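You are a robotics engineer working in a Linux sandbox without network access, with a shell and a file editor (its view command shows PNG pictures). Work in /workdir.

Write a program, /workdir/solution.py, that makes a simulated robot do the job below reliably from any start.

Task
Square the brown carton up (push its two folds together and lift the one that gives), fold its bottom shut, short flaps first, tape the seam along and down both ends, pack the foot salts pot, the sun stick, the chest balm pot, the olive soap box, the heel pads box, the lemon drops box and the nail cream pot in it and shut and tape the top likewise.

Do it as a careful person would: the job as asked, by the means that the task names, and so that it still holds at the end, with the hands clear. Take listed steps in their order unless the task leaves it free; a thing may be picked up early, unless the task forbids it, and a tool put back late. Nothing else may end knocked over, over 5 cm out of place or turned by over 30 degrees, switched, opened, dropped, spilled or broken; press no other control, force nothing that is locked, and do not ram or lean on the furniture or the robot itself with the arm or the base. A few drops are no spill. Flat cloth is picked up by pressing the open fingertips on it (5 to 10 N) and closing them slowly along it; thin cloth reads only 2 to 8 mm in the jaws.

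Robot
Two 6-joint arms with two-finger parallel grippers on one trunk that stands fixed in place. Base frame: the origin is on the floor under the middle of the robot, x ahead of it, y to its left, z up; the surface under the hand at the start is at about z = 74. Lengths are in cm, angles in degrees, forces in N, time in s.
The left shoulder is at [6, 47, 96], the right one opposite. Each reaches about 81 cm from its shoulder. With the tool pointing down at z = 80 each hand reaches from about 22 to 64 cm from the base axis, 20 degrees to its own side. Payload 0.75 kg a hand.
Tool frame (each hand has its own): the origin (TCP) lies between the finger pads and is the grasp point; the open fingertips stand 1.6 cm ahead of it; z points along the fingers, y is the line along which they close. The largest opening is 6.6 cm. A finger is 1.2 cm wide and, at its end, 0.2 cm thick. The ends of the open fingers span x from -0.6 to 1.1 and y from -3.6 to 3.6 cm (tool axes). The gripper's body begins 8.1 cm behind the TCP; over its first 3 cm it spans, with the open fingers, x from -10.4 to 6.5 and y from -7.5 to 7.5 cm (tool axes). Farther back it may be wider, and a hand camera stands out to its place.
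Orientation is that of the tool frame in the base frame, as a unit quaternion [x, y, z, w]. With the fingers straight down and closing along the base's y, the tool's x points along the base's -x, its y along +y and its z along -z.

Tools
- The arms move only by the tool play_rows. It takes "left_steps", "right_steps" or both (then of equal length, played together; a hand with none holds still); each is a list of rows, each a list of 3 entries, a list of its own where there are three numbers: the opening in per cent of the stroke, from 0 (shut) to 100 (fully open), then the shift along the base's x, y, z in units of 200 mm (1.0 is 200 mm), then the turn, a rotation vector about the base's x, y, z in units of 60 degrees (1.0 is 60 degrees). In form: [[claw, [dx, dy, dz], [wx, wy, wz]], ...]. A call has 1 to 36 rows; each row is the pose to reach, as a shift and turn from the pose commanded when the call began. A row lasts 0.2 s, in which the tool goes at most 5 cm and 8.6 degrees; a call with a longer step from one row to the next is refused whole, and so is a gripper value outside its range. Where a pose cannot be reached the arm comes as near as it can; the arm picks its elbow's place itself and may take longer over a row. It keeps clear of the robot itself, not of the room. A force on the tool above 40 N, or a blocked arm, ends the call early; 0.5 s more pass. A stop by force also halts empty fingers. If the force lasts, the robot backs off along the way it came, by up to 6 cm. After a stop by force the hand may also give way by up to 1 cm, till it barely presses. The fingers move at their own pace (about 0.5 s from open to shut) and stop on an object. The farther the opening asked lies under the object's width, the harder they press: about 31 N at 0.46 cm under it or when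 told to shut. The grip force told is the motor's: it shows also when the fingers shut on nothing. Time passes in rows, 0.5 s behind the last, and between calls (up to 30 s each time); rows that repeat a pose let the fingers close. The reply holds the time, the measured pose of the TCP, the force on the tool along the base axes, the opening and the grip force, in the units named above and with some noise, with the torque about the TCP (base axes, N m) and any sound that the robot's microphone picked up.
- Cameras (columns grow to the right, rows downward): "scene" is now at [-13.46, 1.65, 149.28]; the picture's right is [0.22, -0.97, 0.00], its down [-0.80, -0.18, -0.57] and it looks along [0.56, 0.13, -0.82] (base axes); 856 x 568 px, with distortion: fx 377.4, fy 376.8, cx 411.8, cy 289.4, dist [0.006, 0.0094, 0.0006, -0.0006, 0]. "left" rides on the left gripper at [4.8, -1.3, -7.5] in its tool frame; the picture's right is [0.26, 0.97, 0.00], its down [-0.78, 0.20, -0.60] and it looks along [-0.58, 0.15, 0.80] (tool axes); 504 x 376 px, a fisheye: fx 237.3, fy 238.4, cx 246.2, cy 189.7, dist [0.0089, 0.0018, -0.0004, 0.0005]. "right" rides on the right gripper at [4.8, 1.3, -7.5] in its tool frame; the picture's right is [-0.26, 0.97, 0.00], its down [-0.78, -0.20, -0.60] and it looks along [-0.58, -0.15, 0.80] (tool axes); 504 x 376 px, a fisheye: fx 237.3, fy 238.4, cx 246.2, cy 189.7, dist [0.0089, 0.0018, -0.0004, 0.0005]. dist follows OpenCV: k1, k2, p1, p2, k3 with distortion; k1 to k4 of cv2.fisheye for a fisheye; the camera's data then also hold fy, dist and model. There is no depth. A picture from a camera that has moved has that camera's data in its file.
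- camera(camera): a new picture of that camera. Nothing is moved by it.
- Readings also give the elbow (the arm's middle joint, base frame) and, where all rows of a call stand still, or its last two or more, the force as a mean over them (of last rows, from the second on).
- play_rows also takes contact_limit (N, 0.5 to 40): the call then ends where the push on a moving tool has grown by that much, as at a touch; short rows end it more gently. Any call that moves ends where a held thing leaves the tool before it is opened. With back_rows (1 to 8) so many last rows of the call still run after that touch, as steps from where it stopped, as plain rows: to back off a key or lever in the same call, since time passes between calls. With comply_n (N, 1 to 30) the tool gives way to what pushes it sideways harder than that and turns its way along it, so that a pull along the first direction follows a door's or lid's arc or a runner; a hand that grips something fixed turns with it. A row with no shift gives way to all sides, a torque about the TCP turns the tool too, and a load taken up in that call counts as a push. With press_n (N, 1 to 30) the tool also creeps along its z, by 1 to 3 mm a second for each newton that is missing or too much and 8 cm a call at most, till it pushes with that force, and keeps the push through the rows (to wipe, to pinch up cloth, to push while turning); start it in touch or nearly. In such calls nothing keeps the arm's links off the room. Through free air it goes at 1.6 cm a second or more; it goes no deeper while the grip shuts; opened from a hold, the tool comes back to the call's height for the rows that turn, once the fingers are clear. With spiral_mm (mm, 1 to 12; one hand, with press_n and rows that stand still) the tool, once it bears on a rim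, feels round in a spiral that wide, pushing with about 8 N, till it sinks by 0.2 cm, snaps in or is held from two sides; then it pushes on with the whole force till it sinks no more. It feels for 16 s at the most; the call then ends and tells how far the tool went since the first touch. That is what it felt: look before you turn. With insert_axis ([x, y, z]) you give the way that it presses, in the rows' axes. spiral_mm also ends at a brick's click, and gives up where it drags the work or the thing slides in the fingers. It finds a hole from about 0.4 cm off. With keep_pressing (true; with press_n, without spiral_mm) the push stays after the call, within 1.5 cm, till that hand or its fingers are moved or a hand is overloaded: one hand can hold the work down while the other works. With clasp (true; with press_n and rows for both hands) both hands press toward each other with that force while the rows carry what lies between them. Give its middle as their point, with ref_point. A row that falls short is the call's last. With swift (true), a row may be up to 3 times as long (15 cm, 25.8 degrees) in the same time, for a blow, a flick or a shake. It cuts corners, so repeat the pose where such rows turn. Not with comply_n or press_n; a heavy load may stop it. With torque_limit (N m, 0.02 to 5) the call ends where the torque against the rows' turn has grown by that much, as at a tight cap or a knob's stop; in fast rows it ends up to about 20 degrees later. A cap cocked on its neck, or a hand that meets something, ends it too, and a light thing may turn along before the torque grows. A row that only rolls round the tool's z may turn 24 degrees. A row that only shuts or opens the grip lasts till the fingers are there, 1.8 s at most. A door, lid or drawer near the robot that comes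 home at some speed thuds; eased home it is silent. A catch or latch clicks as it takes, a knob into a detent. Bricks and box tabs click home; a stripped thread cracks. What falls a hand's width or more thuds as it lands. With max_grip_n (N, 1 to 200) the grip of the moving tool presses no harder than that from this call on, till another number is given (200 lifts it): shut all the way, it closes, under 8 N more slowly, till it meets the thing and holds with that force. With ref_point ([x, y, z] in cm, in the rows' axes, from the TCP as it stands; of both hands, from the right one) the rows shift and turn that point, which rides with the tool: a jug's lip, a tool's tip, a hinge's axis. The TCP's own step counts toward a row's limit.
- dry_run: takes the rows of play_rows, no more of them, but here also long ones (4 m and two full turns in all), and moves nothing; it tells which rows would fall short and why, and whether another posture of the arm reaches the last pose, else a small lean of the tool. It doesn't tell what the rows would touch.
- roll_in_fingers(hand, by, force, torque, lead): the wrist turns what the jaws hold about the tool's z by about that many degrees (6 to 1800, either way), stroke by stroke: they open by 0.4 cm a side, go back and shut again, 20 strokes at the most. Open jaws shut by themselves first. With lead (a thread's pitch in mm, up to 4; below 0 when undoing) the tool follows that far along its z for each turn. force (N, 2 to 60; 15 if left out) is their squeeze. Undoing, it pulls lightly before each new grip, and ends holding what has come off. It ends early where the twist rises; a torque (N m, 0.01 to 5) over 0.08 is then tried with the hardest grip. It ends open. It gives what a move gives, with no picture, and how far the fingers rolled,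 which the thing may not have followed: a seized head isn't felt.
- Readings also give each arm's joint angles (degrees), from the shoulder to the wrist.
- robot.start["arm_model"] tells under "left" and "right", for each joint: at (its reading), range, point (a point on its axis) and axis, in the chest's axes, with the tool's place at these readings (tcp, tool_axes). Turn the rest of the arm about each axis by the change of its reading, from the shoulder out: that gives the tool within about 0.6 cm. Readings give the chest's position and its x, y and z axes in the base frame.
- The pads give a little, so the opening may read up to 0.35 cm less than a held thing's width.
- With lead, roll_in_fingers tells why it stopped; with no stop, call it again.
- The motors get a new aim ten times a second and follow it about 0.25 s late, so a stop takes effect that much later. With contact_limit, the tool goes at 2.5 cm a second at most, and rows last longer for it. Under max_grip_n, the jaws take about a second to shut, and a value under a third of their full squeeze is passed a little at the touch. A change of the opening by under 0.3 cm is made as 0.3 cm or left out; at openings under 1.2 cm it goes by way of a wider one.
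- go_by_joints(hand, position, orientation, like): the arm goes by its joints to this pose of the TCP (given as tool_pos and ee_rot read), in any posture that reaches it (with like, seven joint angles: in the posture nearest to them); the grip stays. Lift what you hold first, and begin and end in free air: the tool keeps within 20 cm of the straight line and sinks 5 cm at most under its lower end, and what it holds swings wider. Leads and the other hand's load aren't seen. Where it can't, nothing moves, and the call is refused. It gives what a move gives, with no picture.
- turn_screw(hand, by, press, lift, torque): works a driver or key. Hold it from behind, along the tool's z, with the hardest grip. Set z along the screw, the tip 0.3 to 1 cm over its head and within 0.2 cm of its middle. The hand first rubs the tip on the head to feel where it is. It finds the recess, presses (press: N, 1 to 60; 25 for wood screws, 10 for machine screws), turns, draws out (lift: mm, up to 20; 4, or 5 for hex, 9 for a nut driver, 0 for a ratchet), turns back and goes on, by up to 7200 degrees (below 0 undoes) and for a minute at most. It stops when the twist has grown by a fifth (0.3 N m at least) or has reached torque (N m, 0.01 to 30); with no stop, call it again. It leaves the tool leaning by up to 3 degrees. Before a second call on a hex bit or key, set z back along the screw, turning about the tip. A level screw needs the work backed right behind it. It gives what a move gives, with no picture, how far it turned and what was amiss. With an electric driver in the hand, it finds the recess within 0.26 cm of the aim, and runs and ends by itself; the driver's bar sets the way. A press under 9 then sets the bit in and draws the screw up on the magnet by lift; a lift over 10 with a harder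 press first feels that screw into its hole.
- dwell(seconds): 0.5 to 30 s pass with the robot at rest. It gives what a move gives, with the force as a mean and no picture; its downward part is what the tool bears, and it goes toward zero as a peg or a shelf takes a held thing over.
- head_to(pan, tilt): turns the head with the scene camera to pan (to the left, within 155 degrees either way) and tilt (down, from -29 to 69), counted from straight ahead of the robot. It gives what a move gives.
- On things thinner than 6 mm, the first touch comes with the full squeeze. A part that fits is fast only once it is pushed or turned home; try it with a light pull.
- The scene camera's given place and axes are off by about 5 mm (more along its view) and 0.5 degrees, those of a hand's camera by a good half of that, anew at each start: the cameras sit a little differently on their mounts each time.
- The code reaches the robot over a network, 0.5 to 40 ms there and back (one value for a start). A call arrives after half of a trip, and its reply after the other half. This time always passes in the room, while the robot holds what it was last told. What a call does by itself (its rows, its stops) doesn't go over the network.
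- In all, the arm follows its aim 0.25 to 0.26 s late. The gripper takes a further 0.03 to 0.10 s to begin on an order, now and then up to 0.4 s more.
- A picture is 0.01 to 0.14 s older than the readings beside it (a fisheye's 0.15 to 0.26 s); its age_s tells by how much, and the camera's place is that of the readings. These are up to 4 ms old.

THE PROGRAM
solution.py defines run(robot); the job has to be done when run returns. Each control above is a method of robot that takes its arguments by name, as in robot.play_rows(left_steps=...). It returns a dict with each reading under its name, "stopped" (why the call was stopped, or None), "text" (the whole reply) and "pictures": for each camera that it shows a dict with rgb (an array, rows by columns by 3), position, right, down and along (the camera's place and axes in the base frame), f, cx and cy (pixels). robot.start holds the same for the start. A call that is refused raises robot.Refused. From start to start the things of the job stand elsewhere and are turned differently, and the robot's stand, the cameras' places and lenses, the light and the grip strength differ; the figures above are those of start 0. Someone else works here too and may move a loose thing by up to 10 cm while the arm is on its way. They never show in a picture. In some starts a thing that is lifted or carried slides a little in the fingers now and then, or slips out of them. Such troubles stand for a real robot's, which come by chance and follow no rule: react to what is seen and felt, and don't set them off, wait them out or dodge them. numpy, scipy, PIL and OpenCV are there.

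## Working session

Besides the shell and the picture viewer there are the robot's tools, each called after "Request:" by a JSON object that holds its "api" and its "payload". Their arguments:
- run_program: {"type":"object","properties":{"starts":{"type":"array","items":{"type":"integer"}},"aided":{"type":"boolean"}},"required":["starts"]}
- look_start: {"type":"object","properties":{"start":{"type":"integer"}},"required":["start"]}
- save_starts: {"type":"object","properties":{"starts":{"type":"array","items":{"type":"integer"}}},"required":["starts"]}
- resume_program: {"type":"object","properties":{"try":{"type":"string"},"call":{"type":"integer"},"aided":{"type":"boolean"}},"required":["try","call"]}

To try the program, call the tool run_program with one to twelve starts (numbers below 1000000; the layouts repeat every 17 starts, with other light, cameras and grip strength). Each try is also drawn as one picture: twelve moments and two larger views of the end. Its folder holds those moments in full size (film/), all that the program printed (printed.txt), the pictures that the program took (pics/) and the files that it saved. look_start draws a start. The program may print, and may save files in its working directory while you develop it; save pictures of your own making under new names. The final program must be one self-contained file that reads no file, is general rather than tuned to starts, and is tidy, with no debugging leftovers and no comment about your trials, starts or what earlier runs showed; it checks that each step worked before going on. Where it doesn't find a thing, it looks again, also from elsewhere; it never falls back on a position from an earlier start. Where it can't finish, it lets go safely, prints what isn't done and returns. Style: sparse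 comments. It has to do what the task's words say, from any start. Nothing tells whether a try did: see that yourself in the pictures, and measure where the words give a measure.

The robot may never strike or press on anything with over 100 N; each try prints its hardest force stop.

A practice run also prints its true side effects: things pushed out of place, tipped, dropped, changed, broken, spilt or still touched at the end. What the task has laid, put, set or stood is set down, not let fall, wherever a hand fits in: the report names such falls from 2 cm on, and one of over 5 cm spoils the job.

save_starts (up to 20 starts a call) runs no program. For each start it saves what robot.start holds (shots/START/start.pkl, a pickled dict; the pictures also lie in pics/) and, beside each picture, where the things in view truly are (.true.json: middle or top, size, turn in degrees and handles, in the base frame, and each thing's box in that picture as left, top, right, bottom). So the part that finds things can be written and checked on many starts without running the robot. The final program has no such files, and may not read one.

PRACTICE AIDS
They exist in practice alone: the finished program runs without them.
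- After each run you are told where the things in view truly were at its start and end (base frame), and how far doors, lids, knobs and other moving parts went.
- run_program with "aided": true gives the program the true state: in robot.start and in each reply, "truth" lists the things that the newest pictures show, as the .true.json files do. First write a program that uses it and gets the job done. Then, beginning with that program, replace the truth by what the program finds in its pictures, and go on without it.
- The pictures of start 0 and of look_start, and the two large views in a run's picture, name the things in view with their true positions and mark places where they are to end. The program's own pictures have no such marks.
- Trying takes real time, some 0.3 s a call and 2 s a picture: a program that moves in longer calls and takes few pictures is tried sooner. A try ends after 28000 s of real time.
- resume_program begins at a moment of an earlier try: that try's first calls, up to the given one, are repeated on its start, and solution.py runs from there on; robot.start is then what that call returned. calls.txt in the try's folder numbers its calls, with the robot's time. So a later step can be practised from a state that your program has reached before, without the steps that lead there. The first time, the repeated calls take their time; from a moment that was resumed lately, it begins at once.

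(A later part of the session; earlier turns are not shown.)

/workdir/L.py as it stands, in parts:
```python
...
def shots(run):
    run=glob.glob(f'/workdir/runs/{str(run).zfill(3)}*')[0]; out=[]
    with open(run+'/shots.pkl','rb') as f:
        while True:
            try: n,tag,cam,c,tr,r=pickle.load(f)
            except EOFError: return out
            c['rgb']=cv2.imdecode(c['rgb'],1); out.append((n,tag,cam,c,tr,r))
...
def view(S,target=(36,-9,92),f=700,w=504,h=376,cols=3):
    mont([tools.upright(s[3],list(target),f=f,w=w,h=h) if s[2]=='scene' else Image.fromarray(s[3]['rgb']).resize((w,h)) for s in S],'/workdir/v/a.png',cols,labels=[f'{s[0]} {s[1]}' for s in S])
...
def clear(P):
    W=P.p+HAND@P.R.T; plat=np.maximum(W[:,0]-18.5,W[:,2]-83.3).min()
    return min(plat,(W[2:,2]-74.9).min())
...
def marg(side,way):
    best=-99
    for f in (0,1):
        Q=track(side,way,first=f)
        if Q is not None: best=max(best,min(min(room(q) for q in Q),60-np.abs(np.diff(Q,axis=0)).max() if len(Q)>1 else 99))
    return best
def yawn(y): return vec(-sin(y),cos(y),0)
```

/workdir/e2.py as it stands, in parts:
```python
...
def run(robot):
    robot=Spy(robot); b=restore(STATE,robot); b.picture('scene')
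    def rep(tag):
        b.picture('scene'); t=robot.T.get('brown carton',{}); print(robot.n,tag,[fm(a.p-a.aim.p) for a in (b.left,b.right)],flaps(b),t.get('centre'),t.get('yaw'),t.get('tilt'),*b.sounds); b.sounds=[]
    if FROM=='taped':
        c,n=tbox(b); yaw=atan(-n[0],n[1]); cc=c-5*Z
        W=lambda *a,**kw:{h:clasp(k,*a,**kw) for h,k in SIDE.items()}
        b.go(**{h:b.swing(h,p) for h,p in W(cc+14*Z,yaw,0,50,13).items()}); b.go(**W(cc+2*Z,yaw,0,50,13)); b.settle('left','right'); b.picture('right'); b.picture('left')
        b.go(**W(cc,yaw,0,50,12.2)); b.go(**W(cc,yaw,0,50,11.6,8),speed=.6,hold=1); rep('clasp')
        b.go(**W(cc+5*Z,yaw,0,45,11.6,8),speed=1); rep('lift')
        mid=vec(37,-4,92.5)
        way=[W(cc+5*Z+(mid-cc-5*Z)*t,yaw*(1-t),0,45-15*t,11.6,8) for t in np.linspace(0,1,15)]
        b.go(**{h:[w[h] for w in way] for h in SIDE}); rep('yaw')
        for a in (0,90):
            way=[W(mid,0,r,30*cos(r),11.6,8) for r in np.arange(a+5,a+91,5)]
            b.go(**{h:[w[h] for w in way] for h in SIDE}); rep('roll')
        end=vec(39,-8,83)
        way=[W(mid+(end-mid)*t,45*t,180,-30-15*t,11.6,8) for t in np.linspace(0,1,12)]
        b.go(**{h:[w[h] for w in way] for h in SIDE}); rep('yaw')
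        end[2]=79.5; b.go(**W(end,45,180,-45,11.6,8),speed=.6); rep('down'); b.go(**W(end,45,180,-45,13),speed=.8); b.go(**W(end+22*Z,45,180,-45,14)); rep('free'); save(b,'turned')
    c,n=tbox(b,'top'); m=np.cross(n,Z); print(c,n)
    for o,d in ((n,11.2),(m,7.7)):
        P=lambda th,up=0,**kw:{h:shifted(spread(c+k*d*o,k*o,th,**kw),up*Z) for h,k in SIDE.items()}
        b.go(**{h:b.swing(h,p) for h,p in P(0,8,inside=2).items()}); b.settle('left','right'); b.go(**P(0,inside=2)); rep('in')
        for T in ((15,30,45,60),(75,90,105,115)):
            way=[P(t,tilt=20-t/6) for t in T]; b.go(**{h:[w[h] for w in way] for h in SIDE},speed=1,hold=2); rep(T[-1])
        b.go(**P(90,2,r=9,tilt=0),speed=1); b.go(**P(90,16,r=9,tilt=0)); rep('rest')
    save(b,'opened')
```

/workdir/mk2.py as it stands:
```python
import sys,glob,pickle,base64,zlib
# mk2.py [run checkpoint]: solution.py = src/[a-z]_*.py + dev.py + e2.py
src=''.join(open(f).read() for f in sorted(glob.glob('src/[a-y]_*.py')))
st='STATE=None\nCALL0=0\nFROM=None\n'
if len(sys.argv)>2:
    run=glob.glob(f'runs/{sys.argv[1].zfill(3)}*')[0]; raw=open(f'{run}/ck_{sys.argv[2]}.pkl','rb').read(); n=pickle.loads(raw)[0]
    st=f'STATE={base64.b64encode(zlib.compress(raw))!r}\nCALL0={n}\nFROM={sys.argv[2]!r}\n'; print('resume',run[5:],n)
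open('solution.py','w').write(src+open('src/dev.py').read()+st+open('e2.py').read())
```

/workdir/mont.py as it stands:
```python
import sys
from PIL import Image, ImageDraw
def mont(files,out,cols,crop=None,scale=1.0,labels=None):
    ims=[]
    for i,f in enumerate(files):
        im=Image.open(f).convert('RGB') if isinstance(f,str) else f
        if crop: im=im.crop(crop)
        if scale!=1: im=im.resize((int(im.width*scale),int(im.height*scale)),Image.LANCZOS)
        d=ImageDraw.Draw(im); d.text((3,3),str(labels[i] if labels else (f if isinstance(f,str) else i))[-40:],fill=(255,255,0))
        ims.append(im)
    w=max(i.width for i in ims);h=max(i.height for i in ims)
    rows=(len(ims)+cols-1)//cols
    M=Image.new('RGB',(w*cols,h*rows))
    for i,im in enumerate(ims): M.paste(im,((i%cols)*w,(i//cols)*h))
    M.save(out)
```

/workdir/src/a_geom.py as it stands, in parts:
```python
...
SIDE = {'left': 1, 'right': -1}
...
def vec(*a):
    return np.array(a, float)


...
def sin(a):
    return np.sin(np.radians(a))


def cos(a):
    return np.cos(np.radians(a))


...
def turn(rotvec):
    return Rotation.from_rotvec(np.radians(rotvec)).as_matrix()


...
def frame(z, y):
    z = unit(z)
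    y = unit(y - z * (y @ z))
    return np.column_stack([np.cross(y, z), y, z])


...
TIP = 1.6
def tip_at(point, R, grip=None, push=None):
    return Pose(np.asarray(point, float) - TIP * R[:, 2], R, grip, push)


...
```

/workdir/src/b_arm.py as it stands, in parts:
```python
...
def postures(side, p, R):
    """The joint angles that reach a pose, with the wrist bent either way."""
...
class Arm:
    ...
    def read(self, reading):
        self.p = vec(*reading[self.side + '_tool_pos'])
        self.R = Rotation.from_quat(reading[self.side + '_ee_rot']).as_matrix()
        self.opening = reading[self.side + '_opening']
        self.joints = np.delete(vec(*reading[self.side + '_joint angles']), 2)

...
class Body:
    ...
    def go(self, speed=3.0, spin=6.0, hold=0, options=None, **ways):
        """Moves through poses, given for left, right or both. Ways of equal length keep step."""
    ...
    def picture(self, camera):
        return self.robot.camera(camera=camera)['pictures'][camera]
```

```bash
cd /workdir; tail -n 75 runs/052_start3/solution.py; cat lib0.py | sed -n 1,200p; cat tools.py; cat k10.py
```

```text
        if type(o).__module__ == Body.__module__: return ('#' + type(o).__name__, {k: flat(v) for k, v in o.__dict__.items() if k not in ('left', 'right') or not isinstance(v, Arm)})
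        if isinstance(o, dict): return {k: flat(v) for k, v in o.items()}
        if isinstance(o, (list, tuple)): return type(o)(flat(x) for x in o)
        return o
    pickle.dump((r.n, flat(obj)), open(f'ck_{name}.pkl', 'wb')); b.robot = r
def restore(blob, robot):
    def un(o):
        if isinstance(o, tuple) and len(o) == 2 and isinstance(o[0], str) and o[0][:1] == '#':
            if o[0] == '#Pose': return Pose(*[un(x) for x in o[1]])
            x = object.__new__(globals()[o[0][1:]]); x.__dict__.update({k: un(v) for k, v in o[1].items()}); return x
        if isinstance(o, dict): return {k: un(v) for k, v in o.items()}
        if isinstance(o, (list, tuple)): return type(o)(un(x) for x in o)
        return o
    obj = un(pickle.loads(zlib.decompress(base64.b64decode(blob)))[1])
    b = obj if isinstance(obj, Body) else obj.body
    b.robot = robot; b.left, b.right = b.arms['left'], b.arms['right']
    if b is not obj: obj.left, obj.right = b.left, b.right
    return obj
def flaps(b):
    return ' '.join(f"{''.join(w[0] for w in n.split()[:2])}={t['now']:.0f}" for n, t in sorted(b.robot.T.items()) if 'flap' in n)
def tbox(b, end='bottom'):
    T = b.robot.T; P = {k: vec(*T[f'{k} {end} flap']['pivot']) for k in ('left', 'right', 'front', 'back') if f'{k} {end} flap' in T}
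    if 'left' in P and 'right' in P: c = (P['left'] + P['right']) / 2; n = unit((P['left'] - P['right']) * vec(1, 1, 0))
    else: c = (P['front'] + P['back']) / 2 - .4 * Z; n = unit(np.cross(Z, P['back'] - P['front']))
    return c, n * np.sign(n @ vec(-.5, 1, 0))
def guntrue(b):
    t = b.robot.T['red tape gun']; h = vec(*t['handles'][0]); d = unit(vec(*t['centre']) - h)
    w = unit(np.cross(d, -b.right.R[:, 1])); u = turn(-10.2 * w) @ d; G = np.column_stack([u, np.cross(w, u), w])
    return h + 23.5 * u - 3.3 * G[:, 1], G
STATE=None
CALL0=0
FROM=None
RESUME=({'left': ([34.10641053014647, -8.082517977235312, 91.22090904713146], [[0.046196640316957395, -0.9898816498972527, 0.13416478532058512], [-0.32227394188805386, -0.14189545164202066, -0.935951487622752], [0.9455185755993171, 4.161670293754912e-19, -0.3255681544571567]]), 'right': ([30.30986758626617, -4.007412504922807, 111.99326886416543], [[0.1882498611574234, -0.5971795408643537, 0.7797041655315501], [-0.7945642087377794, 0.3740229755939899, 0.4783038071359293], [-0.5772605200142457, -0.7095656486195322, -0.40408771613602057]])}, {'left': 0, 'right': 0})
def gunframe(t,lean):
    u=-(Z*cos(lean)+t*sin(lean)); v=Z*sin(lean)-t*cos(lean); return np.column_stack([u,v,np.cross(u,v)])
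def diag(c,n,s,q,up,az=50,sig=19):
    m=np.cross(n,Z); d=-n*cos(az)-m*sin(az); return tip_at(c+s*n+q*m+up*Z,frame(d*cos(sig)-Z*sin(sig),np.cross(d,Z)),0)
po,Ro=vec(-19.02,3.35,-1.22),frame(vec(.57,0,-.82),-Y); ROLLER=Ro.T@-po
def run(robot):
    robot=Spy(robot)
    if STATE: b=restore(STATE,robot)
    else:
        b=Body(robot)
        for h,(p,R) in RESUME[0].items():
            a=b.arms[h]; a.sent=np.array(p),np.array(R); a.aim=Pose(*a.sent); a.q=inverse(h,*a.sent,a.joints); a.grip=0
        b.right.load=4.2,Ro.T@(vec(-11,4,0)-po)
    b.picture('scene'); c,n=vec(37.4,-9.35,92.2),unit(vec(-.85,.53,0)); m=np.cross(n,Z); B=np.column_stack([n,m,Z])
    off=vec(0,.35,.2)
    def T(s,dz,l,fn=0,fz=0): G=gunframe(n,l); return Pose(c+B@vec(s,0,dz)+B@off+G@po,G@Ro,0,(fn*n+fz*Z,ROLLER))
    def rep(tag,cam=0):
        b.picture('scene'); s=f'{robot.n} {tag} read {fm((b.right.p+b.right.R@ROLLER-c)@B)}'
        try: c1,n1=tbox(b)
        except KeyError: c1,n1=c,n
        if 'red tape gun' in robot.T:
            o,G=guntrue(b); B1=np.column_stack([n1,np.cross(n1,Z),Z]); u=G[:,0]@B1
            rep.e=(o-c1)@B1; s+=f' true {fm((o-c1)@B1)} lean {atan(-u[0],-u[2]):.0f} side {57*u[1]:.0f} box{fm(((c1-c)@B)[:2])}'
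        print(s,flaps(b)[:11],*b.sounds); b.sounds=[]
        if cam: b.picture('left')
    def mv(*p,cam=0): b.go(right=T(*p),speed=.7,spin=4,hold=1); rep(p,cam)
    def free(*p): b.go(right=T(*p),speed=1.5); b.settle('right'); rep(('free',p))
    robot.n=max(robot.n,203)
    if not STATE:
        b.go(right=T(-16,5,10)); free(-14.5,-3.8,-8)
        mv(-12,-3.8,-8,7); mv(-12,-1.3,-8,7); mv(-12,1.2,-8,7); mv(-12.3,3.5,0,2); free(-9.7,3,0); mv(-9.7,1.8,0,0,-6); mv(-6.5,1.8,0,0,-6); mv(-3,1.8,0,0,-6)
        b.go(left=[diag(c,n,2.5,-2,2),diag(c,n,0,5.5,2),diag(c,n,0,5.5,-1.5)],speed=1,hold=2)
        mv(.5,1.8,0,0,-6); mv(3.5,1.8,0,0,-6); mv(6.5,1.8,0,0,-6); mv(9.6,1.8,0,0,-6); save(b,'top')
    mv(10.3,3,0); mv(12,3,60); mv(13.5,1.5,60); free(13.5,-.4,60)
    mv(12,-.4,60,-6); mv(12,-2.7,60,-6); mv(12,-5,60,-6); save(b,'wall')
    mv(14,-6,55); mv(19,-5,45); mv(23,0,35,cam=1)
    c,n=tbox(b)
    b.go(left=[diag(c,n,0,5.5,4),diag(c,n,5,12,12)])
    P=Pose(vec(39.3,-47.6,77),rz(189)@DOWN,0)
    b.go(right=T(20,12,35)); b.go(right=b.swing('right',shifted(P,25*Z))); b.go(right=shifted(P,13*Z)); b.settle('right')
    b.go(right=shifted(P,.3*Z),speed=1); b.right.load=None; b.go(right=P._replace(grip=5),hold=3); b.go(right=shifted(P,15*Z)._replace(grip=5)); b.right.bias[:]=0; b.settle('right','left')
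    b.picture('right'); print(robot.T.get('red tape gun')); b.picture('scene'); b.picture('left'); print(flaps(b)); save(b,'taped')
import numpy as np, cv2, math, pickle
from scipy.spatial.transform import Rotation as Rot
np.set_printoptions(precision=2, suppress=True, linewidth=160)
A = lambda *a: np.array(a, float)
def unit(v):
    v = np.asarray(v, float); return v / np.linalg.norm(v)
def frame(z, y):
    z = unit(z); y = np.asarray(y, float); y = unit(y - z * (y @ z))
    return np.column_stack([np.cross(y, z), y, z])
def rot(axis, deg):
    return Rot.from_rotvec(unit(axis) * math.radians(deg)).as_matrix()
DOWN = frame([0, 0, -1], [0, 1, 0])
class Bot:
    def __init__(s, robot):
        s.r = robot; s.last = robot.start
        s.cmd = {h: s.pose(h) for h in ('left', 'right')}
        s.grip = {h: min(100, s.last[h + '_opening'] / 6.59 * 100) for h in ('left', 'right')}
        if RESUME: s.cmd = {h: (np.array(p), np.array(R)) for h, (p, R) in RESUME[0].items()}; s.grip = RESUME[1]
    def pose(s, h):
        return np.array(s.last[h + '_tool_pos']), Rot.from_quat(s.last[h + '_ee_rot']).as_matrix()
    def path(s, h, way, v, w):
        p, R = s.cmd[h]; g = s.grip[h]; out = []
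        for q, Q, gg in way:
            q = p if q is None else np.asarray(q, float); Q = R if Q is None else Q; gg = g if gg is None else gg
            rv = Rot.from_matrix(Q @ R.T).as_rotvec()
            n = max(1, math.ceil(np.linalg.norm(q - p) / v - 1e-6), math.ceil(math.degrees(np.linalg.norm(rv)) / w - 1e-6))
            for i in range(1, n + 1):
                out.append((p + (q - p) * i / n, Rot.from_rotvec(rv * i / n).as_matrix() @ R, gg))
            p, R, g = q, Q, gg
        return out
    def go(s, left=None, right=None, v=3.0, w=8.0, hold=0, **kw):
        P = {h: s.path(h, way, v, w) for h, way in (('left', left), ('right', right)) if way}
        n = max(len(x) for x in P.values()) + hold
        for h in P: P[h] += [P[h][-1]] * (n - len(P[h]))
        for k in range(0, n, 36):
            args = {}
            for h in P:
                p0, R0 = s.cmd[h]
                args[h + '_steps'] = [[float(g), ((p - p0) / 20).tolist(), (Rot.from_matrix(R @ R0.T).as_rotvec() / math.radians(60)).tolist()] for p, R, g in P[h][k:k + 36]]
            s.last = s.r.play_rows(**args, **kw)
            for h in P:
                p, R, g = P[h][k:k + 36][-1]
                s.cmd[h] = (p, R); s.grip[h] = g
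            if s.last['stopped']:
                print('STOP', s.last['stopped'][:90])
                for h in SIDE: s.cmd[h] = s.pose(h)
            with open('log.pkl', 'ab') as f: pickle.dump((dict(s.cmd), {k: v for k, v in s.last.items() if k not in ('pictures', 'text')}, dict(s.grip)), f)
            if s.last['stopped']: break
        return s.last
    def pic(s, c):
        s.last = {**s.last, **s.r.camera(camera=c)}
        return s.last['pictures'][c]
SIDE = {'left': 1, 'right': -1}
def Ry(a): return rot([0, 1, 0], a)
def Rz(a): return rot([0, 0, 1], a)
def Rx(a): return rot([1, 0, 0], a)
def ik(h, p, R, flip=False):
    w = np.asarray(p, float) - 20 * R[:, 2] - A(6, 47 * SIDE[h], 96)
    q0 = math.degrees(math.atan2(w[1], w[0])); r = math.hypot(w[0], w[1]); d = np.linalg.norm(w)
    L1, L2 = 30.585, 30.0
    c = (d * d - L1 * L1 - L2 * L2) / (2 * L1 * L2)
    if c > 1: return None
    e = math.acos(max(-1, c))
    a = math.atan2(r, w[2]) - math.atan2(L2 * math.sin(e), L1 + L2 * math.cos(e))
    q1 = math.degrees(a) - 11.22; q2 = math.degrees(e) + 11.22
    M = (Rz(q0) @ Ry(q1 + q2)).T @ R
    q4 = math.degrees(math.acos(np.clip(M[2, 2], -1, 1)))
    q3 = math.degrees(math.atan2(M[1, 2], M[0, 2])); q5 = math.degrees(math.atan2(M[2, 1], -M[2, 0]))
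    if flip: q3, q4, q5 = (q3 + 360) % 360 - 180, -q4, (q5 + 360) % 360 - 180
    k = -SIDE[h]
    return A(k * q0, q1, q2, k * q3, q4, k * q5)
LO = A(-175, -104, 2, -175, -105, -175); HI = A(175, 70, 178, 175, 126, 175)
def margin(q):
    return -99 if q is None else min((q - LO).min(), (HI - q).min(), q[2] - 14)
def camframe(h):
    k = SIDE[h]
    return A(4.8, -1.3 * k, -7.5), np.column_stack([unit([.26 * k, .97, 0]), unit([-.78, .2 * k, -.6]), unit([-.58, .15 * k, .8])])
def project(c, P):
    P = np.atleast_2d(np.asarray(P, float)) - c['position']
    x, y, z = P @ c['right'], P @ c['down'], P @ c['along']
    k = c['dist']
    if c['model'] == 'fisheye':
        r = np.hypot(x, y) + 1e-9; t = np.arctan2(r, z); t2 = t * t
        s = t * (1 + t2 * (k[0] + t2 * (k[1] + t2 * (k[2] + t2 * k[3])))) / r
        u, v = x * s, y * s
    else:
        x, y = x / z, y / z; r2 = x * x + y * y
        s = 1 + r2 * (k[0] + r2 * (k[1] + r2 * k[4]))
        u = x * s + 2 * k[2] * x * y + k[3] * (r2 + 2 * x * x); v = y * s + k[2] * (r2 + 2 * y * y) + 2 * k[3] * x * y
    return np.stack([c['f'] * u + c['cx'], c['fy'] * v + c['cy']], -1)
def rays(c, uv):
    uv = np.atleast_2d(np.asarray(uv, float)).reshape(-1, 1, 2)
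    K = np.array([[c['f'], 0, c['cx']], [0, c['fy'], c['cy']], [0, 0, 1]])
    if c['model'] == 'fisheye': n = cv2.fisheye.undistortPoints(uv, K, np.asarray(c['dist'], float))[:, 0]
    else: n = cv2.undistortPoints(uv, K, np.asarray(c['dist'], float))[:, 0]
    d = n[:, :1] * c['right'] + n[:, 1:] * c['down'] + c['along']
    return d / np.linalg.norm(d, axis=1, keepdims=True)
def on_z(c, uv, z):
    d = rays(c, uv)
    return c['position'] + d * ((z - c['position'][2]) / d[:, 2:3])
def truth(b):
    return {t['name'].replace('brown carton ', ''): t for t in b.last.get('truth', [])}
def ang(b):
    T = truth(b)
    for n in ('left wall', 'right wall'):
        if n in T: return T[n]['now']
    return 180 - T['back wall']['now'] if 'back wall' in T else -1
def fm(v, n=1): return '(' + ','.join(f'{x:.{n}f}' for x in v) + ')'
def say(b, tag='', hs=('left', 'right')):
    L = b.last; s = f"[{tag}] t{L['time_s']}"
    for h in hs:
        s += f" {h[0]}:d{fm(b.pose(h)[0]-b.cmd[h][0])} F{fm(L[h+'_ft_force'],0)} o{L[h+'_opening']:.1f}"
    T = truth(b)
    s += f' | a={ang(b):.0f} ' + ' '.join(f"{''.join(w[0] for w in n.split()[:2])}={t['now']:.0f}" for n, t in sorted(T.items()) if 'flap' in n and abs(t['now']) > 1.5)
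    if 'brown carton' in T: t = T['brown carton']; s += f" C{t['centre']} y{t['yaw']} t{t['tilt']}"
    for k in L:
        if 'sound' in k or 'hear' in k: s += f' {k}:{L[k]}'
    print(s)
def fk(h, q):
    k = -SIDE[h]
    R0 = Rz(k * q[0]); R1 = R0 @ Ry(q[1]); R2 = R1 @ Ry(q[2]); R3 = R2 @ Rz(k * q[3]); R4 = R3 @ Ry(q[4]); R5 = R4 @ Rz(k * q[5])
    s = A(6, 47 * SIDE[h], 96); e = s + R1 @ A(5.955, 0, 30); w = e + 30 * R2[:, 2]; p = w + 20 * R5[:, 2]
    ax = [k * R0[:, 2], R0[:, 1], R0[:, 1], k * R2[:, 2], R3[:, 1], k * R4[:, 2]]
    J = np.array([np.r_[np.cross(a, p - o) / 100, a] for a, o in zip(ax, (s, s, e, w, w, w))]).T
    return p, R5, J, e, w
def tcp(tip,R): return np.array(tip,float)-1.6*R[:,2]
def lookat(h,eye,target,up=(0,0,1)):
    cp,C=camframe(h); a=unit(np.array(target,float)-eye); r=unit(np.cross(a,up)); W=np.column_stack([r,np.cross(a,r),a])
    U,_,Vt=np.linalg.svd(W@C.T); R=U@Vt
    return np.array(eye,float)-R@cp,R
def gunsay(b,tag):
    T=truth(b)
    s=f"[{tag}] t{b.last['time_s']} d{fm(b.pose('right')[0]-b.cmd['right'][0])} F{fm(b.last['right_ft_force'],0)} M{fm(b.last['right_wrist_torque'],2)} o{b.last['right_opening']:.2f} g{b.last['right_grip_force']:.0f}"
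    for n,t in T.items():
        if 'tape' in n: s+=' '+str({k:v for k,v in t.items() if k not in('box',)})
    print(s)
def gunframe(t,lean):
    t=unit(t); l=math.radians(lean); z=A(0,0,1)
    u=-(z*math.cos(l)+t*math.sin(l)); v=z*math.sin(l)-t*math.cos(l)
    return np.column_stack([u,v,np.cross(u,v)])
def guntrue(b,sg=1):
    t=truth(b)['red tape gun']; p,R=b.pose('right'); h=A(*t['handles'][0]); d=A(*t['centre'])-h
    v=R[:,1]*sg; u=unit(d-(d@v)*v); G=np.column_stack([u,v,np.cross(u,v)])
    return h+23.5*u-3.3*v,G
def flaps(b):
    return ' '.join(f"{''.join(w[0] for w in n.split()[:2])}={t['now']:.0f}" for n,t in sorted(truth(b).items()) if 'flap' in n)
def joints(b,h): return np.delete(A(*b.last[h+'_joint angles']),2)
def jway(b,h,*poses,n=24):
    q=ik(h,*b.cmd[h]); q=joints(b,h) if q is None else q; out=[]
    for p,R,g in poses:
        q1=ik(h,p,R); assert margin(q1)>0,(h,p,q1)
        m=max(1,math.ceil(np.abs(q1-q).max()/4))
        out+=[(*fk(h,q+(q1-q)*i/m)[:2],g) for i in range(1,m+1)]; q=q1
    return out
def chk(h,way,tag=''):
    Q=[ik(h,p,R) for p,R,g in way]
    if any(q is None for q in Q): print(tag,h,'UNREACHABLE',[i for i,q in enumerate(Q) if q is None]); return
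    Q=np.array(Q); print(tag,h,'min',fm(Q.min(0),0),'max',fm(Q.max(0),0))
Z=A(0,0,1)
def tbox(b):
    T=truth(b); P={k:A(*T[k+' bottom flap']['pivot']) for k in ('left','right','front','back') if k+' bottom flap' in T}
    if 'left' in P and 'right' in P: c=(P['left']+P['right'])/2; n=unit(P['left']-P['right'])
    else:
        c=(P['front']+P['back'])/2; n=unit(np.cross(Z,P['back']-P['front']))
    return A(c[0],c[1],92.2),unit(n*A(1,1,0))
def yawn(yaw): return A(-math.sin(math.radians(yaw)),math.cos(math.radians(yaw)),0)
def strad(c,n,h,i,up,s,rho,w,far=0,sig=26):
    m=np.cross(n,Z)*(-1 if far else 1); f=-1 if far else 1
    k=SIDE[h]; g=math.radians(sig); p=math.radians(rho)
    z=-k*n*math.cos(g)-Z*math.sin(g); u=-k*n*math.sin(g)+Z*math.cos(g)
    e=-m*math.cos(p)+u*math.sin(p); R=frame(z,k*e*f)
    return (tcp(c+k*(11.2-i)*n-(7.5-s)*m+up*Z+e*(w/2+.1),R),R,min(100,w/.066))
def holdpose(c,n,i,up,w,sig=24):
    g=math.radians(sig); R=frame(-n*math.cos(g)-Z*math.sin(g),-np.cross(n,Z))
    return (tcp(c+(11.2-i)*n+up*Z,R),R,min(100,w/.066))
def edgepinch(c,n,h,far,th,g,i=3.2,r=5.8,sig=20):
    k=SIDE[h]; f=1 if far else -1; m=np.cross(n,Z); t=math.radians(th); s=math.radians(sig)
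    a=Z*math.cos(t)-f*m*math.sin(t); z=-k*n*math.cos(s)-a*math.sin(s); R=frame(z,np.cross(z,a))
    return (tcp(c+.4*Z+7.7*f*m+r*a+k*(11.2-i)*n,R),R,g)
def flat(c,n,h,i,q,up,w,sig=24):
    k=SIDE[h]; g=math.radians(sig); m=np.cross(n,Z); R=frame(-k*n*math.cos(g)-Z*math.sin(g),-k*m)
    return (tcp(c+k*(11.2-i)*n+q*m+up*Z,R),R,min(100,w/.066))
def guntrue(b,sg=1):
    t=truth(b)['red tape gun']; p,R=b.pose('right'); h=A(*t['handles'][0]); d=unit(A(*t['centre'])-h)
    w=unit(np.cross(d,R[:,1]*sg)); u=rot(w,-10.2)@d; G=np.column_stack([u,np.cross(w,u),w])
    return h+23.5*u-3.3*G[:,1],G
def ikn(h,p,R,q0):
    best=None
    for f in (0,1):
        q=ik(h,p,R,f)
        if q is None or margin(q)<=0: continue
        d=np.abs(q-q0).max()+(100 if margin(q)<10 else 0)
        if best is None or d<best[0]: best=(d,q)
    assert best,(h,p,ik(h,p,R))
    return best[1]
def jway(b,h,*poses,step=5):
    q=ikn(h,*b.cmd[h],joints(b,h)); out=[]
    for p,R,g in poses:
        q1=ikn(h,p,R,q); m=max(1,math.ceil(np.abs(q1-q).max()/step))
        out+=[(*fk(h,q+(q1-q)*i/m)[:2],g) for i in range(1,m+1)]; q=q1
from lib0 import *
from mont import *
import json,glob
def load(f):
    c=json.load(open(f.replace('.png','.json')))
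    for k in ('position','right','down','along','dist'): c[k]=np.array(c[k],float)
    c['rgb']=np.array(Image.open(f).convert('RGB')); return c
def ortho(c,x0,x1,y0,y1,z,ppc=10):
    xs=x1-np.arange(int((x1-x0)*ppc))/ppc; ys=y1-np.arange(int((y1-y0)*ppc))/ppc
    X,Y=np.meshgrid(xs,ys,indexing='ij')
    uv=project(c,np.stack([X.ravel(),Y.ravel(),np.full(X.size,z)],1)).astype(np.float32).reshape(*X.shape,2)
    return cv2.remap(c['rgb'],uv[...,0],uv[...,1],cv2.INTER_CUBIC)
def upright(c,target=None,f=450,w=640,h=480):
    a=c['along'] if target is None else unit(np.array(target)-c['position'])
    r=np.cross(a,[0,0,1]); r=unit(r) if np.linalg.norm(r)>.15 else A(0,-1,0); r=unit(r-a*(r@a)); d=np.cross(a,r)
    U,V=np.meshgrid(np.arange(w)-w/2,np.arange(h)-h/2)
    P=c['position']+(U[...,None]*r+V[...,None]*d+f*a).reshape(-1,3)
    uv=project(c,P).astype(np.float32).reshape(h,w,2)
    return Image.fromarray(cv2.remap(c['rgb'],uv[...,0],uv[...,1],cv2.INTER_CUBIC))
def lastrun(): return sorted(glob.glob('runs/*'))[-1]
def readlog(run):
    out=[]
    with open(run+'/log.pkl','rb') as f:
        while True:
            try: out.append(pickle.load(f))
            except EOFError: return out
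from L import *
def clasp(k,cc,yaw,roll,p,half=11.4):
    n=yawn(yaw); Q=turn(roll*n); d=Q@Z; z=-k*n*cos(p)-d*sin(p)
    return tip_at(cc+k*half*n,frame(z,-k*Q@np.cross(n,Z)))
print(clasp(1,vec(38,-9,87),0,0,30).R[:,0])
for yaw,p in ((58,30),(58,45),(45,30),(45,45),(30,45)):
    for cc in (vec(37.5,-9.5,87),vec(38,-14,87),vec(41,-12,87)):
        print(yaw,p,cc,[(round(marg(h,[clasp(k,cc,yaw,0,p)])),round(clear(clasp(k,cc,yaw,0,p)),1),round(marg(h,[clasp(k,cc-7*Z,yaw,180,-p)])),round(clear(clasp(k,cc-7*Z,yaw,180,-p)),1)) for h,k in SIDE.items()])
res=[]
for sg in (1,-1):
  for pm in (-30,-15,0,15,30):
    for yaw in (0,15,30):
      for cc in (vec(36,-3,92),vec(36,-8,92),vec(41,-3,92)):
        R=np.arange(0,181,10); P=np.interp(R,(0,90,180),(30,pm,-30))
        W={h:[clasp(k,cc,yaw,sg*r,p) for r,p in zip(R,P)] for h,k in SIDE.items()}
        res.append((min(marg(h,W[h]) for h in W),sg,pm,yaw,cc,min(clear(p) for h in W for p in W[h])))
for r in sorted(res,key=lambda r:-r[0])[:8]: print(r)
```

View /workdir/start0/pics/000_scene.png

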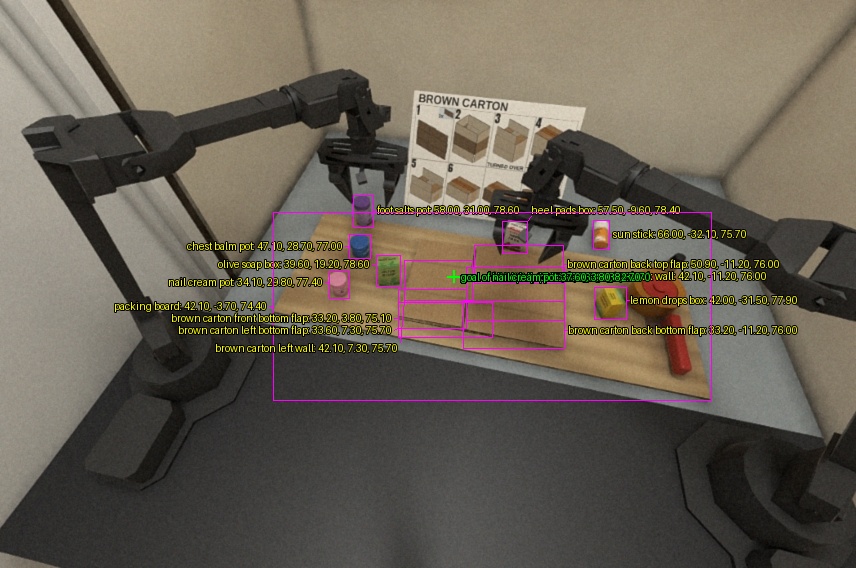

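```bash
cd /workdir; cat > k11.py <<'E'
from L import *
def clasp(k,cc,yaw,roll,p,half=11.4,F=0):
    n=yawn(yaw); Q=turn(-roll*n); d=Q@Z; z=-k*n*cos(p)-d*sin(p)
    return tip_at(cc+k*half*n,frame(z,-k*Q@np.cross(n,Z)),6.5,(-k*F*n,TIP*Z))
cc=vec(37.4,-9.35,87.2)
for p in (30,40,50,60):
  for up,half in ((0,11.6),(2,13),(8,13),(14,13)):
    print(p,up,[(round(marg(h,[clasp(k,cc+up*Z,58,0,p,half)])),round(clear(clasp(k,cc+up*Z,58,0,p,half)),1), postures(h,*clasp(k,cc+up*Z,58,0,p,half)[:2])[0].round() if postures(h,*clasp(k,cc+up*Z,58,0,p,half)[:2]) else None) for h,k in SIDE.items()])
E
python3 k11.py; ls runs/052_start3; cat runs/053_start3/printed.txt | tail
```

```text
30 0 [(41, np.float64(0.2), array([ 82.,  29., 107., -94.,  42., -54.])), (-99, np.float64(8.6), None)]
30 2 [(45, np.float64(2.2), array([ 83.,  25., 109., -91.,  43., -57.])), (-99, np.float64(10.6), None)]
30 8 [(52, np.float64(8.2), array([ 83.,  18., 106., -80.,  43., -71.])), (-99, np.float64(16.6), None)]
30 14 [(57, np.float64(14.2), array([ 83.,  13., 101., -70.,  46., -85.])), (-99, np.float64(22.6), None)]
40 0 [(43, np.float64(2.7), array([ 80.,  27., 102., -73.,  36., -75.])), (4, np.float64(11.1), array([ 22.,  66.,  27.,  43., 114.,  63.]))]
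40 2 [(47, np.float64(4.7), array([ 81.,  23., 104., -70.,  38., -78.])), (-99, np.float64(13.1), None)]
40 8 [(53, np.float64(10.7), array([ 81.,  17., 100., -60.,  42., -92.])), (-99, np.float64(19.1), None)]
40 14 [(57, np.float64(16.7), array([  81.,   13.,   94.,  -51.,   48., -104.])), (-99, np.float64(25.1), None)]
50 0 [(43, np.float64(5.3), array([  77.,   27.,   96.,  -49.,   37., -100.])), (13, np.float64(13.7), array([ 24.,  57.,  39.,  34., 105.,  59.]))]
50 2 [(47, np.float64(6.0), array([  78.,   23.,   98.,  -47.,   39., -101.])), (10, np.float64(15.7), array([ 23.,  60.,  29.,  35., 112.,  62.]))]
50 8 [(52, np.float64(11.9), array([  78.,   18.,   93.,  -40.,   46., -111.])), (-99, np.float64(21.7), None)]
50 14 [(55, np.float64(17.9), array([  78.,   15.,   86.,  -35.,   55., -119.])), (-99, np.float64(27.7), None)]
60 0 [(42, np.float64(7.2), array([  74.,   28.,   89.,  -29.,   44., -120.])), (19, np.float64(16.3), array([27., 51., 48., 26., 97., 59.]))]
60 2 [(45, np.float64(6.0), array([  76.,   25.,   90.,  -29.,   46., -120.])), (18, np.float64(18.3), array([ 26.,  52.,  41.,  26., 102.,  60.]))]
60 8 [(49, np.float64(11.9), array([  76.,   21.,   85.,  -25.,   55., -125.])), (12, np.float64(24.3), array([ 26.,  54.,  26.,  28., 114.,  66.]))]
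60 14 [(45, np.float64(17.9), array([  76.,   19.,   76.,  -23.,   64., -130.])), (-99, np.float64(28.0), None)]
calls.txt
ck_taped.pkl
ck_top.pkl
ck_wall.pkl
film
film.png
pics
printed.txt
shots.pkl
solution.py
  File "<frozen runpy>", line 203, in _run_module_as_main
  File "<frozen runpy>", line 88, in _run_code
  File "solution.py", line 357, in run
    b.go(**{h:b.swing(h,p) for h,p in W(cc+14*Z,yaw,0,50,13).items()}); b.go(**W(cc+2*Z,yaw,0,50,13)); b.settle('left','right'); b.picture('right'); b.picture('left')
              ~~~~~~~^^^^^
  File "solution.py", line 278, in swing
    raise Failed(f'the {side} arm does not reach {pose.p.round()}')
<run_path>.Failed: the right arm does not reach [ 50. -17. 102.]
```

```bash
cd /workdir; python3 - <<'E'
s=open('e2.py').read()
s=s.replace("W(cc+14*Z,yaw,0,50,13).items()}); b.go(**W(cc+2*Z,yaw,0,50,13))","W(cc+7*Z,yaw,0,62,13.5).items()}); b.picture('right'); b.go(**W(cc+2*Z,yaw,0,60,13.5))")
s=s.replace("b.go(**W(cc,yaw,0,50,12.2)); b.go(**W(cc,yaw,0,50,11.6,8)","b.go(**W(cc,yaw,0,58,12.4)); b.go(**W(cc,yaw,0,58,11.6,8)")
s=s.replace("W(cc+5*Z,yaw,0,45,11.6,8)","W(cc+4*Z,yaw,0,58,11.6,8)").replace("W(cc+5*Z+(mid-cc-5*Z)*t,yaw*(1-t),0,45-15*t,11.6,8)","W(cc+4*Z+(mid-cc-4*Z)*t,yaw*(1-t),0,58-28*t,11.6,8)")
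s=s.replace("b.go(**W(end+22*Z,45,180,-45,14))","b.go(**W(end+14*Z,45,180,-55,16))")
open('e2.py','w').write(s)
E
cat > k11.py <<'E'
from L import *
def clasp(k,cc,yaw,roll,p,half=11.4,F=0):
    n=yawn(yaw); Q=turn(-roll*n); d=Q@Z; z=-k*n*cos(p)-d*sin(p)
    return tip_at(cc+k*half*n,frame(z,-k*Q@np.cross(n,Z)),6.5,(-k*F*n,TIP*Z))
for up,p,half in ((0,-45,11.6),(0,-45,13),(14,-55,16),(14,-60,14),(18,-65,14)):
    print(p,up,[round(marg(h,[clasp(k,vec(39,-8,79.5+up),45,180,p,half)])) for h,k in SIDE.items()])
E
python3 k11.py; python3 mk2.py 52 taped
```

```text
-45 0 [39, 13]
-45 0 [41, 11]
-55 14 [61, 22]
-60 14 [56, 27]
-65 18 [56, 23]
resume 052_start3 272
```

Request:
{"api": "resume_program", "payload": {"try": "052_start3", "call": 272, "aided": true}}

```text
start 3: the program crashed; ended at 492 s after 38 calls; force stops 3, the hardest at 47 N; side effects: none; picture: runs/054_start3/film.png
truly, at the start (base frame, cm): foot salts pot middle [63.8, 16.5, 77.7], turned -75.0 degrees; brown carton inside top [36.1, 1.3, 82.7], turned -88.0 degrees; sun stick middle [45.9, -31.3, 78.8], turned -70.0 degrees; chest balm pot middle [45.6, 22.1, 77.0], turned -33.0 degrees; olive soap box middle [37.2, 29.0, 78.6], turned -160.0 degrees; heel pads box middle [58.2, -21.8, 78.4], turned 118.0 degrees; lemon drops box middle [31.8, -27.7, 77.9], turned 34.0 degrees; nail cream pot middle [31.4, 22.3, 77.4], turned 12.0 degrees; brown carton back bottom flap middle [32.2, -13.8, 76.0], turned to 0.0 degrees (shut 90.0, open 0.0); brown carton back wall middle [41.1, -13.5, 76.0], turned to 178.0 degrees (shut 90.0, open 0.0); packing board middle [40.8, -6.1, 74.4], turned -88.0 degrees; brown carton front bottom flap middle [31.7, 1.2, 75.1], turned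 to 0.0 degrees (shut 90.0, open 0.0); brown carton back top flap middle [50.0, -13.3, 76.0], turned to 0.0 degrees (shut 90.0, open 0.0); brown carton left bottom flap middle [32.0, 4.7, 75.7], turned to 0.0 degrees (shut 90.0, open 0.0); brown carton left wall middle [40.5, 4.9, 75.7], turned to 2.0 degrees (shut 90.0, open 0.0); brown carton front top flap middle [49.5, 1.7, 75.1], turned to 0.0 degrees (shut 90.0, open 0.0)
truly, at the end (base frame, cm): brown carton middle [40.8, -0.1, 87.5], turned -38.0 degrees; foot salts pot middle [63.8, 16.5, 77.7], turned -75.0 degrees; sun stick middle [46.0, -32.1, 78.8], turned -70.0 degrees; chest balm pot middle [46.4, 21.0, 77.0], turned -30.0 degrees; olive soap box middle [37.5, 28.2, 78.6], turned -160.0 degrees; heel pads box middle [58.3, -22.7, 78.4], turned 118.0 degrees; lemon drops box middle [32.0, -28.7, 77.9], turned 32.0 degrees; nail cream pot middle [31.7, 21.5, 77.4], turned 11.0 degrees; brown carton front bottom flap middle [43.2, 2.9, 92.6], turned to 90.1 degrees (shut 90.0, open 0.0); brown carton right wall middle [54.6, -1.1, 87.5], turned to 87.4 degrees (shut 90.0, open 0.0); brown carton left bottom flap middle [39.9, 10.1, 92.2], turned to 89.8 degrees (shut 90.0, open 0.0); brown carton right bottom flap middle [51.7, 1.3, 92.2], turned to 89.8 degrees (shut 90.0, open 0.0); brown carton right top flap middle [54.5, -1.1, 79.0], turned to 1.3 degrees (shut 90.0, open 0.0); brown carton back bottom flap middle [48.4, 8.6, 92.6], turned to 90.1 degrees (shut 90.0, open 0.0); brown carton left wall middle [37.0, 12.6, 87.5], turned to 87.4 degrees (shut 90.0, open 0.0); brown carton front top flap middle [40.9, 0.0, 78.7], turned to 2.0 degrees (shut 90.0, open 0.0)
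truly, parts that move: brown carton back bottom flap turns from 90 (shut) to 0 (open) degrees: 0 at the start, 0 to 90.2 on the way, 90.1 at the end; brown carton back wall turns from 90 (shut) to 0 (open) degrees: 178 at the start, 92.6 to 178 on the way, 92.6 at the end; brown carton front bottom flap turns from 90 (shut) to 0 (open) degrees: 0 at the start, 0 to 90.1 on the way, 90.1 at the end; brown carton back top flap turns from 90 (shut) to 0 (open) degrees: 0 at the start, 0 to 6.3 on the way, 6.3 at the end; brown carton left bottom flap turns from 90 (shut) to 0 (open) degrees: 0 at the start, 0 to 89.9 on the way, 89.8 at the end; brown carton left wall turns from 90 (shut) to 0 (open) degrees: 2 at the start, 2 to 87.4 on the way, 87.4 at the end; brown carton front top flap turns from 90 (shut) to 0 (open) degrees: 0 at the start, -3.5 to 12.7 on the way, 2 at the end; brown carton right wall turns from 90 (shut) to 0 (open) degrees: 87.4 at the start, 87.4 to 87.4 on the way, 87.4 at the end
284 clasp ['(-1.1,-1.1,0.9)', '(0.6,-1.1,-0.6)'] fb=90 lb=90 lt=0 rb=90 rt=-0 [34.2, -17.1, 88.0] -29.0 90
286 lift ['(-1.1,-1.0,0.4)', '(0.6,-1.1,-0.6)'] bb=90 lb=90 lt=0 rb=90 rt=-0 [34.0, -17.1, 87.9] -29.0 90
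288 yaw ['(-5.3,-5.8,1.2)', '(6.9,-0.7,-0.6)'] bb=90 fb=90 lb=90 rb=90 rt=-0 [33.3, -8.4, 87.5] -59.0 90
290 roll ['(-5.7,-6.0,1.7)', '(5.7,0.6,0.1)'] bb=90 fb=90 lb=90 rb=90 rt=-0 [35.0, -6.7, 87.5] -63.0 90
292 roll ['(-5.8,-5.8,0.8)', '(5.8,0.4,-0.7)'] bb=90 fb=90 lb=90 rb=90 rt=-0 [35.0, -6.7, 87.5] -63.0 90
STOP 293 stopped in row 9 (right hand): the force on the tool passed its limit at 40 N (t
294 yaw ['(0.0,0.0,0.0)', '(0.0,0.0,0.0)'] bb=90 fb=90 lb=90 rb=90 rt=0 [38.5, -5.2, 87.5] -63.0 91
STOP 295 stopped in row 13 (right hand): the force on the tool passed its limit at 40 N (
296 down ['(0.0,0.0,0.0)', '(0.0,0.0,0.0)'] fb=90 ft=2 lb=90 lt=0 rb=90 [37.2, -6.7, 88.0] -57.0 90
299 free ['(2.3,-2.1,-11.3)', '(-1.1,2.8,-8.8)'] ft=-3 lb=90 lt=0 rb=90 rt=0 [38.4, -5.3, 87.6] -60.0 90
[45.15 -1.65 82.9 ] [-0.51  0.86  0.  ]
STOP 304 stopped in row 3 (left hand): the force on the tool passed its limit at 47 N (th
305 in ['(0.0,0.0,0.0)', '(0.0,0.0,0.0)'] fb=90 ft=12 lb=90 rb=90 rt=1 [40.2, -1.4, 87.4] -38.0 88
307 60 ['(0.3,-17.8,7.0)', '(-2.0,5.8,1.2)'] bb=90 fb=90 ft=4 lb=90 rb=90 rt=1 [39.2, 0.9, 88.8] -38.0 90
309 115 ['(0.1,-17.3,12.0)', '(-1.7,5.3,4.4)'] bb=90 fb=90 ft=2 lb=90 rb=90 rt=1 [39.1, 1.4, 89.0] -38.0 91
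Traceback (most recent call last):
  File "solution.py", line 376, in run
    b.go(**P(90,2,r=9,tilt=0),speed=1); b.go(**P(90,16,r=9,tilt=0)); rep('rest')
                                        ~~~~^^^^^^^^^^^^^^^^^^^^^^^
  File "solution.py", line 238, in go
    raise Failed(f'the {s} arm does not reach {pose.p.round()}')
<run_path>.Failed: the right arm does not reach [ 55. -19.  98.]
```

```bash
cd /workdir; python3 - <<'E'
from L import *
S=shots(54)
for s in S: print(s[0],s[2])
view(S[:9],target=(38,-9,88),f=800)
E
```

```text
273 scene
276 right
280 right
281 left
284 scene
286 scene
288 scene
290 scene
292 scene
294 scene
296 scene
299 scene
305 scene
307 scene
309 scene
```

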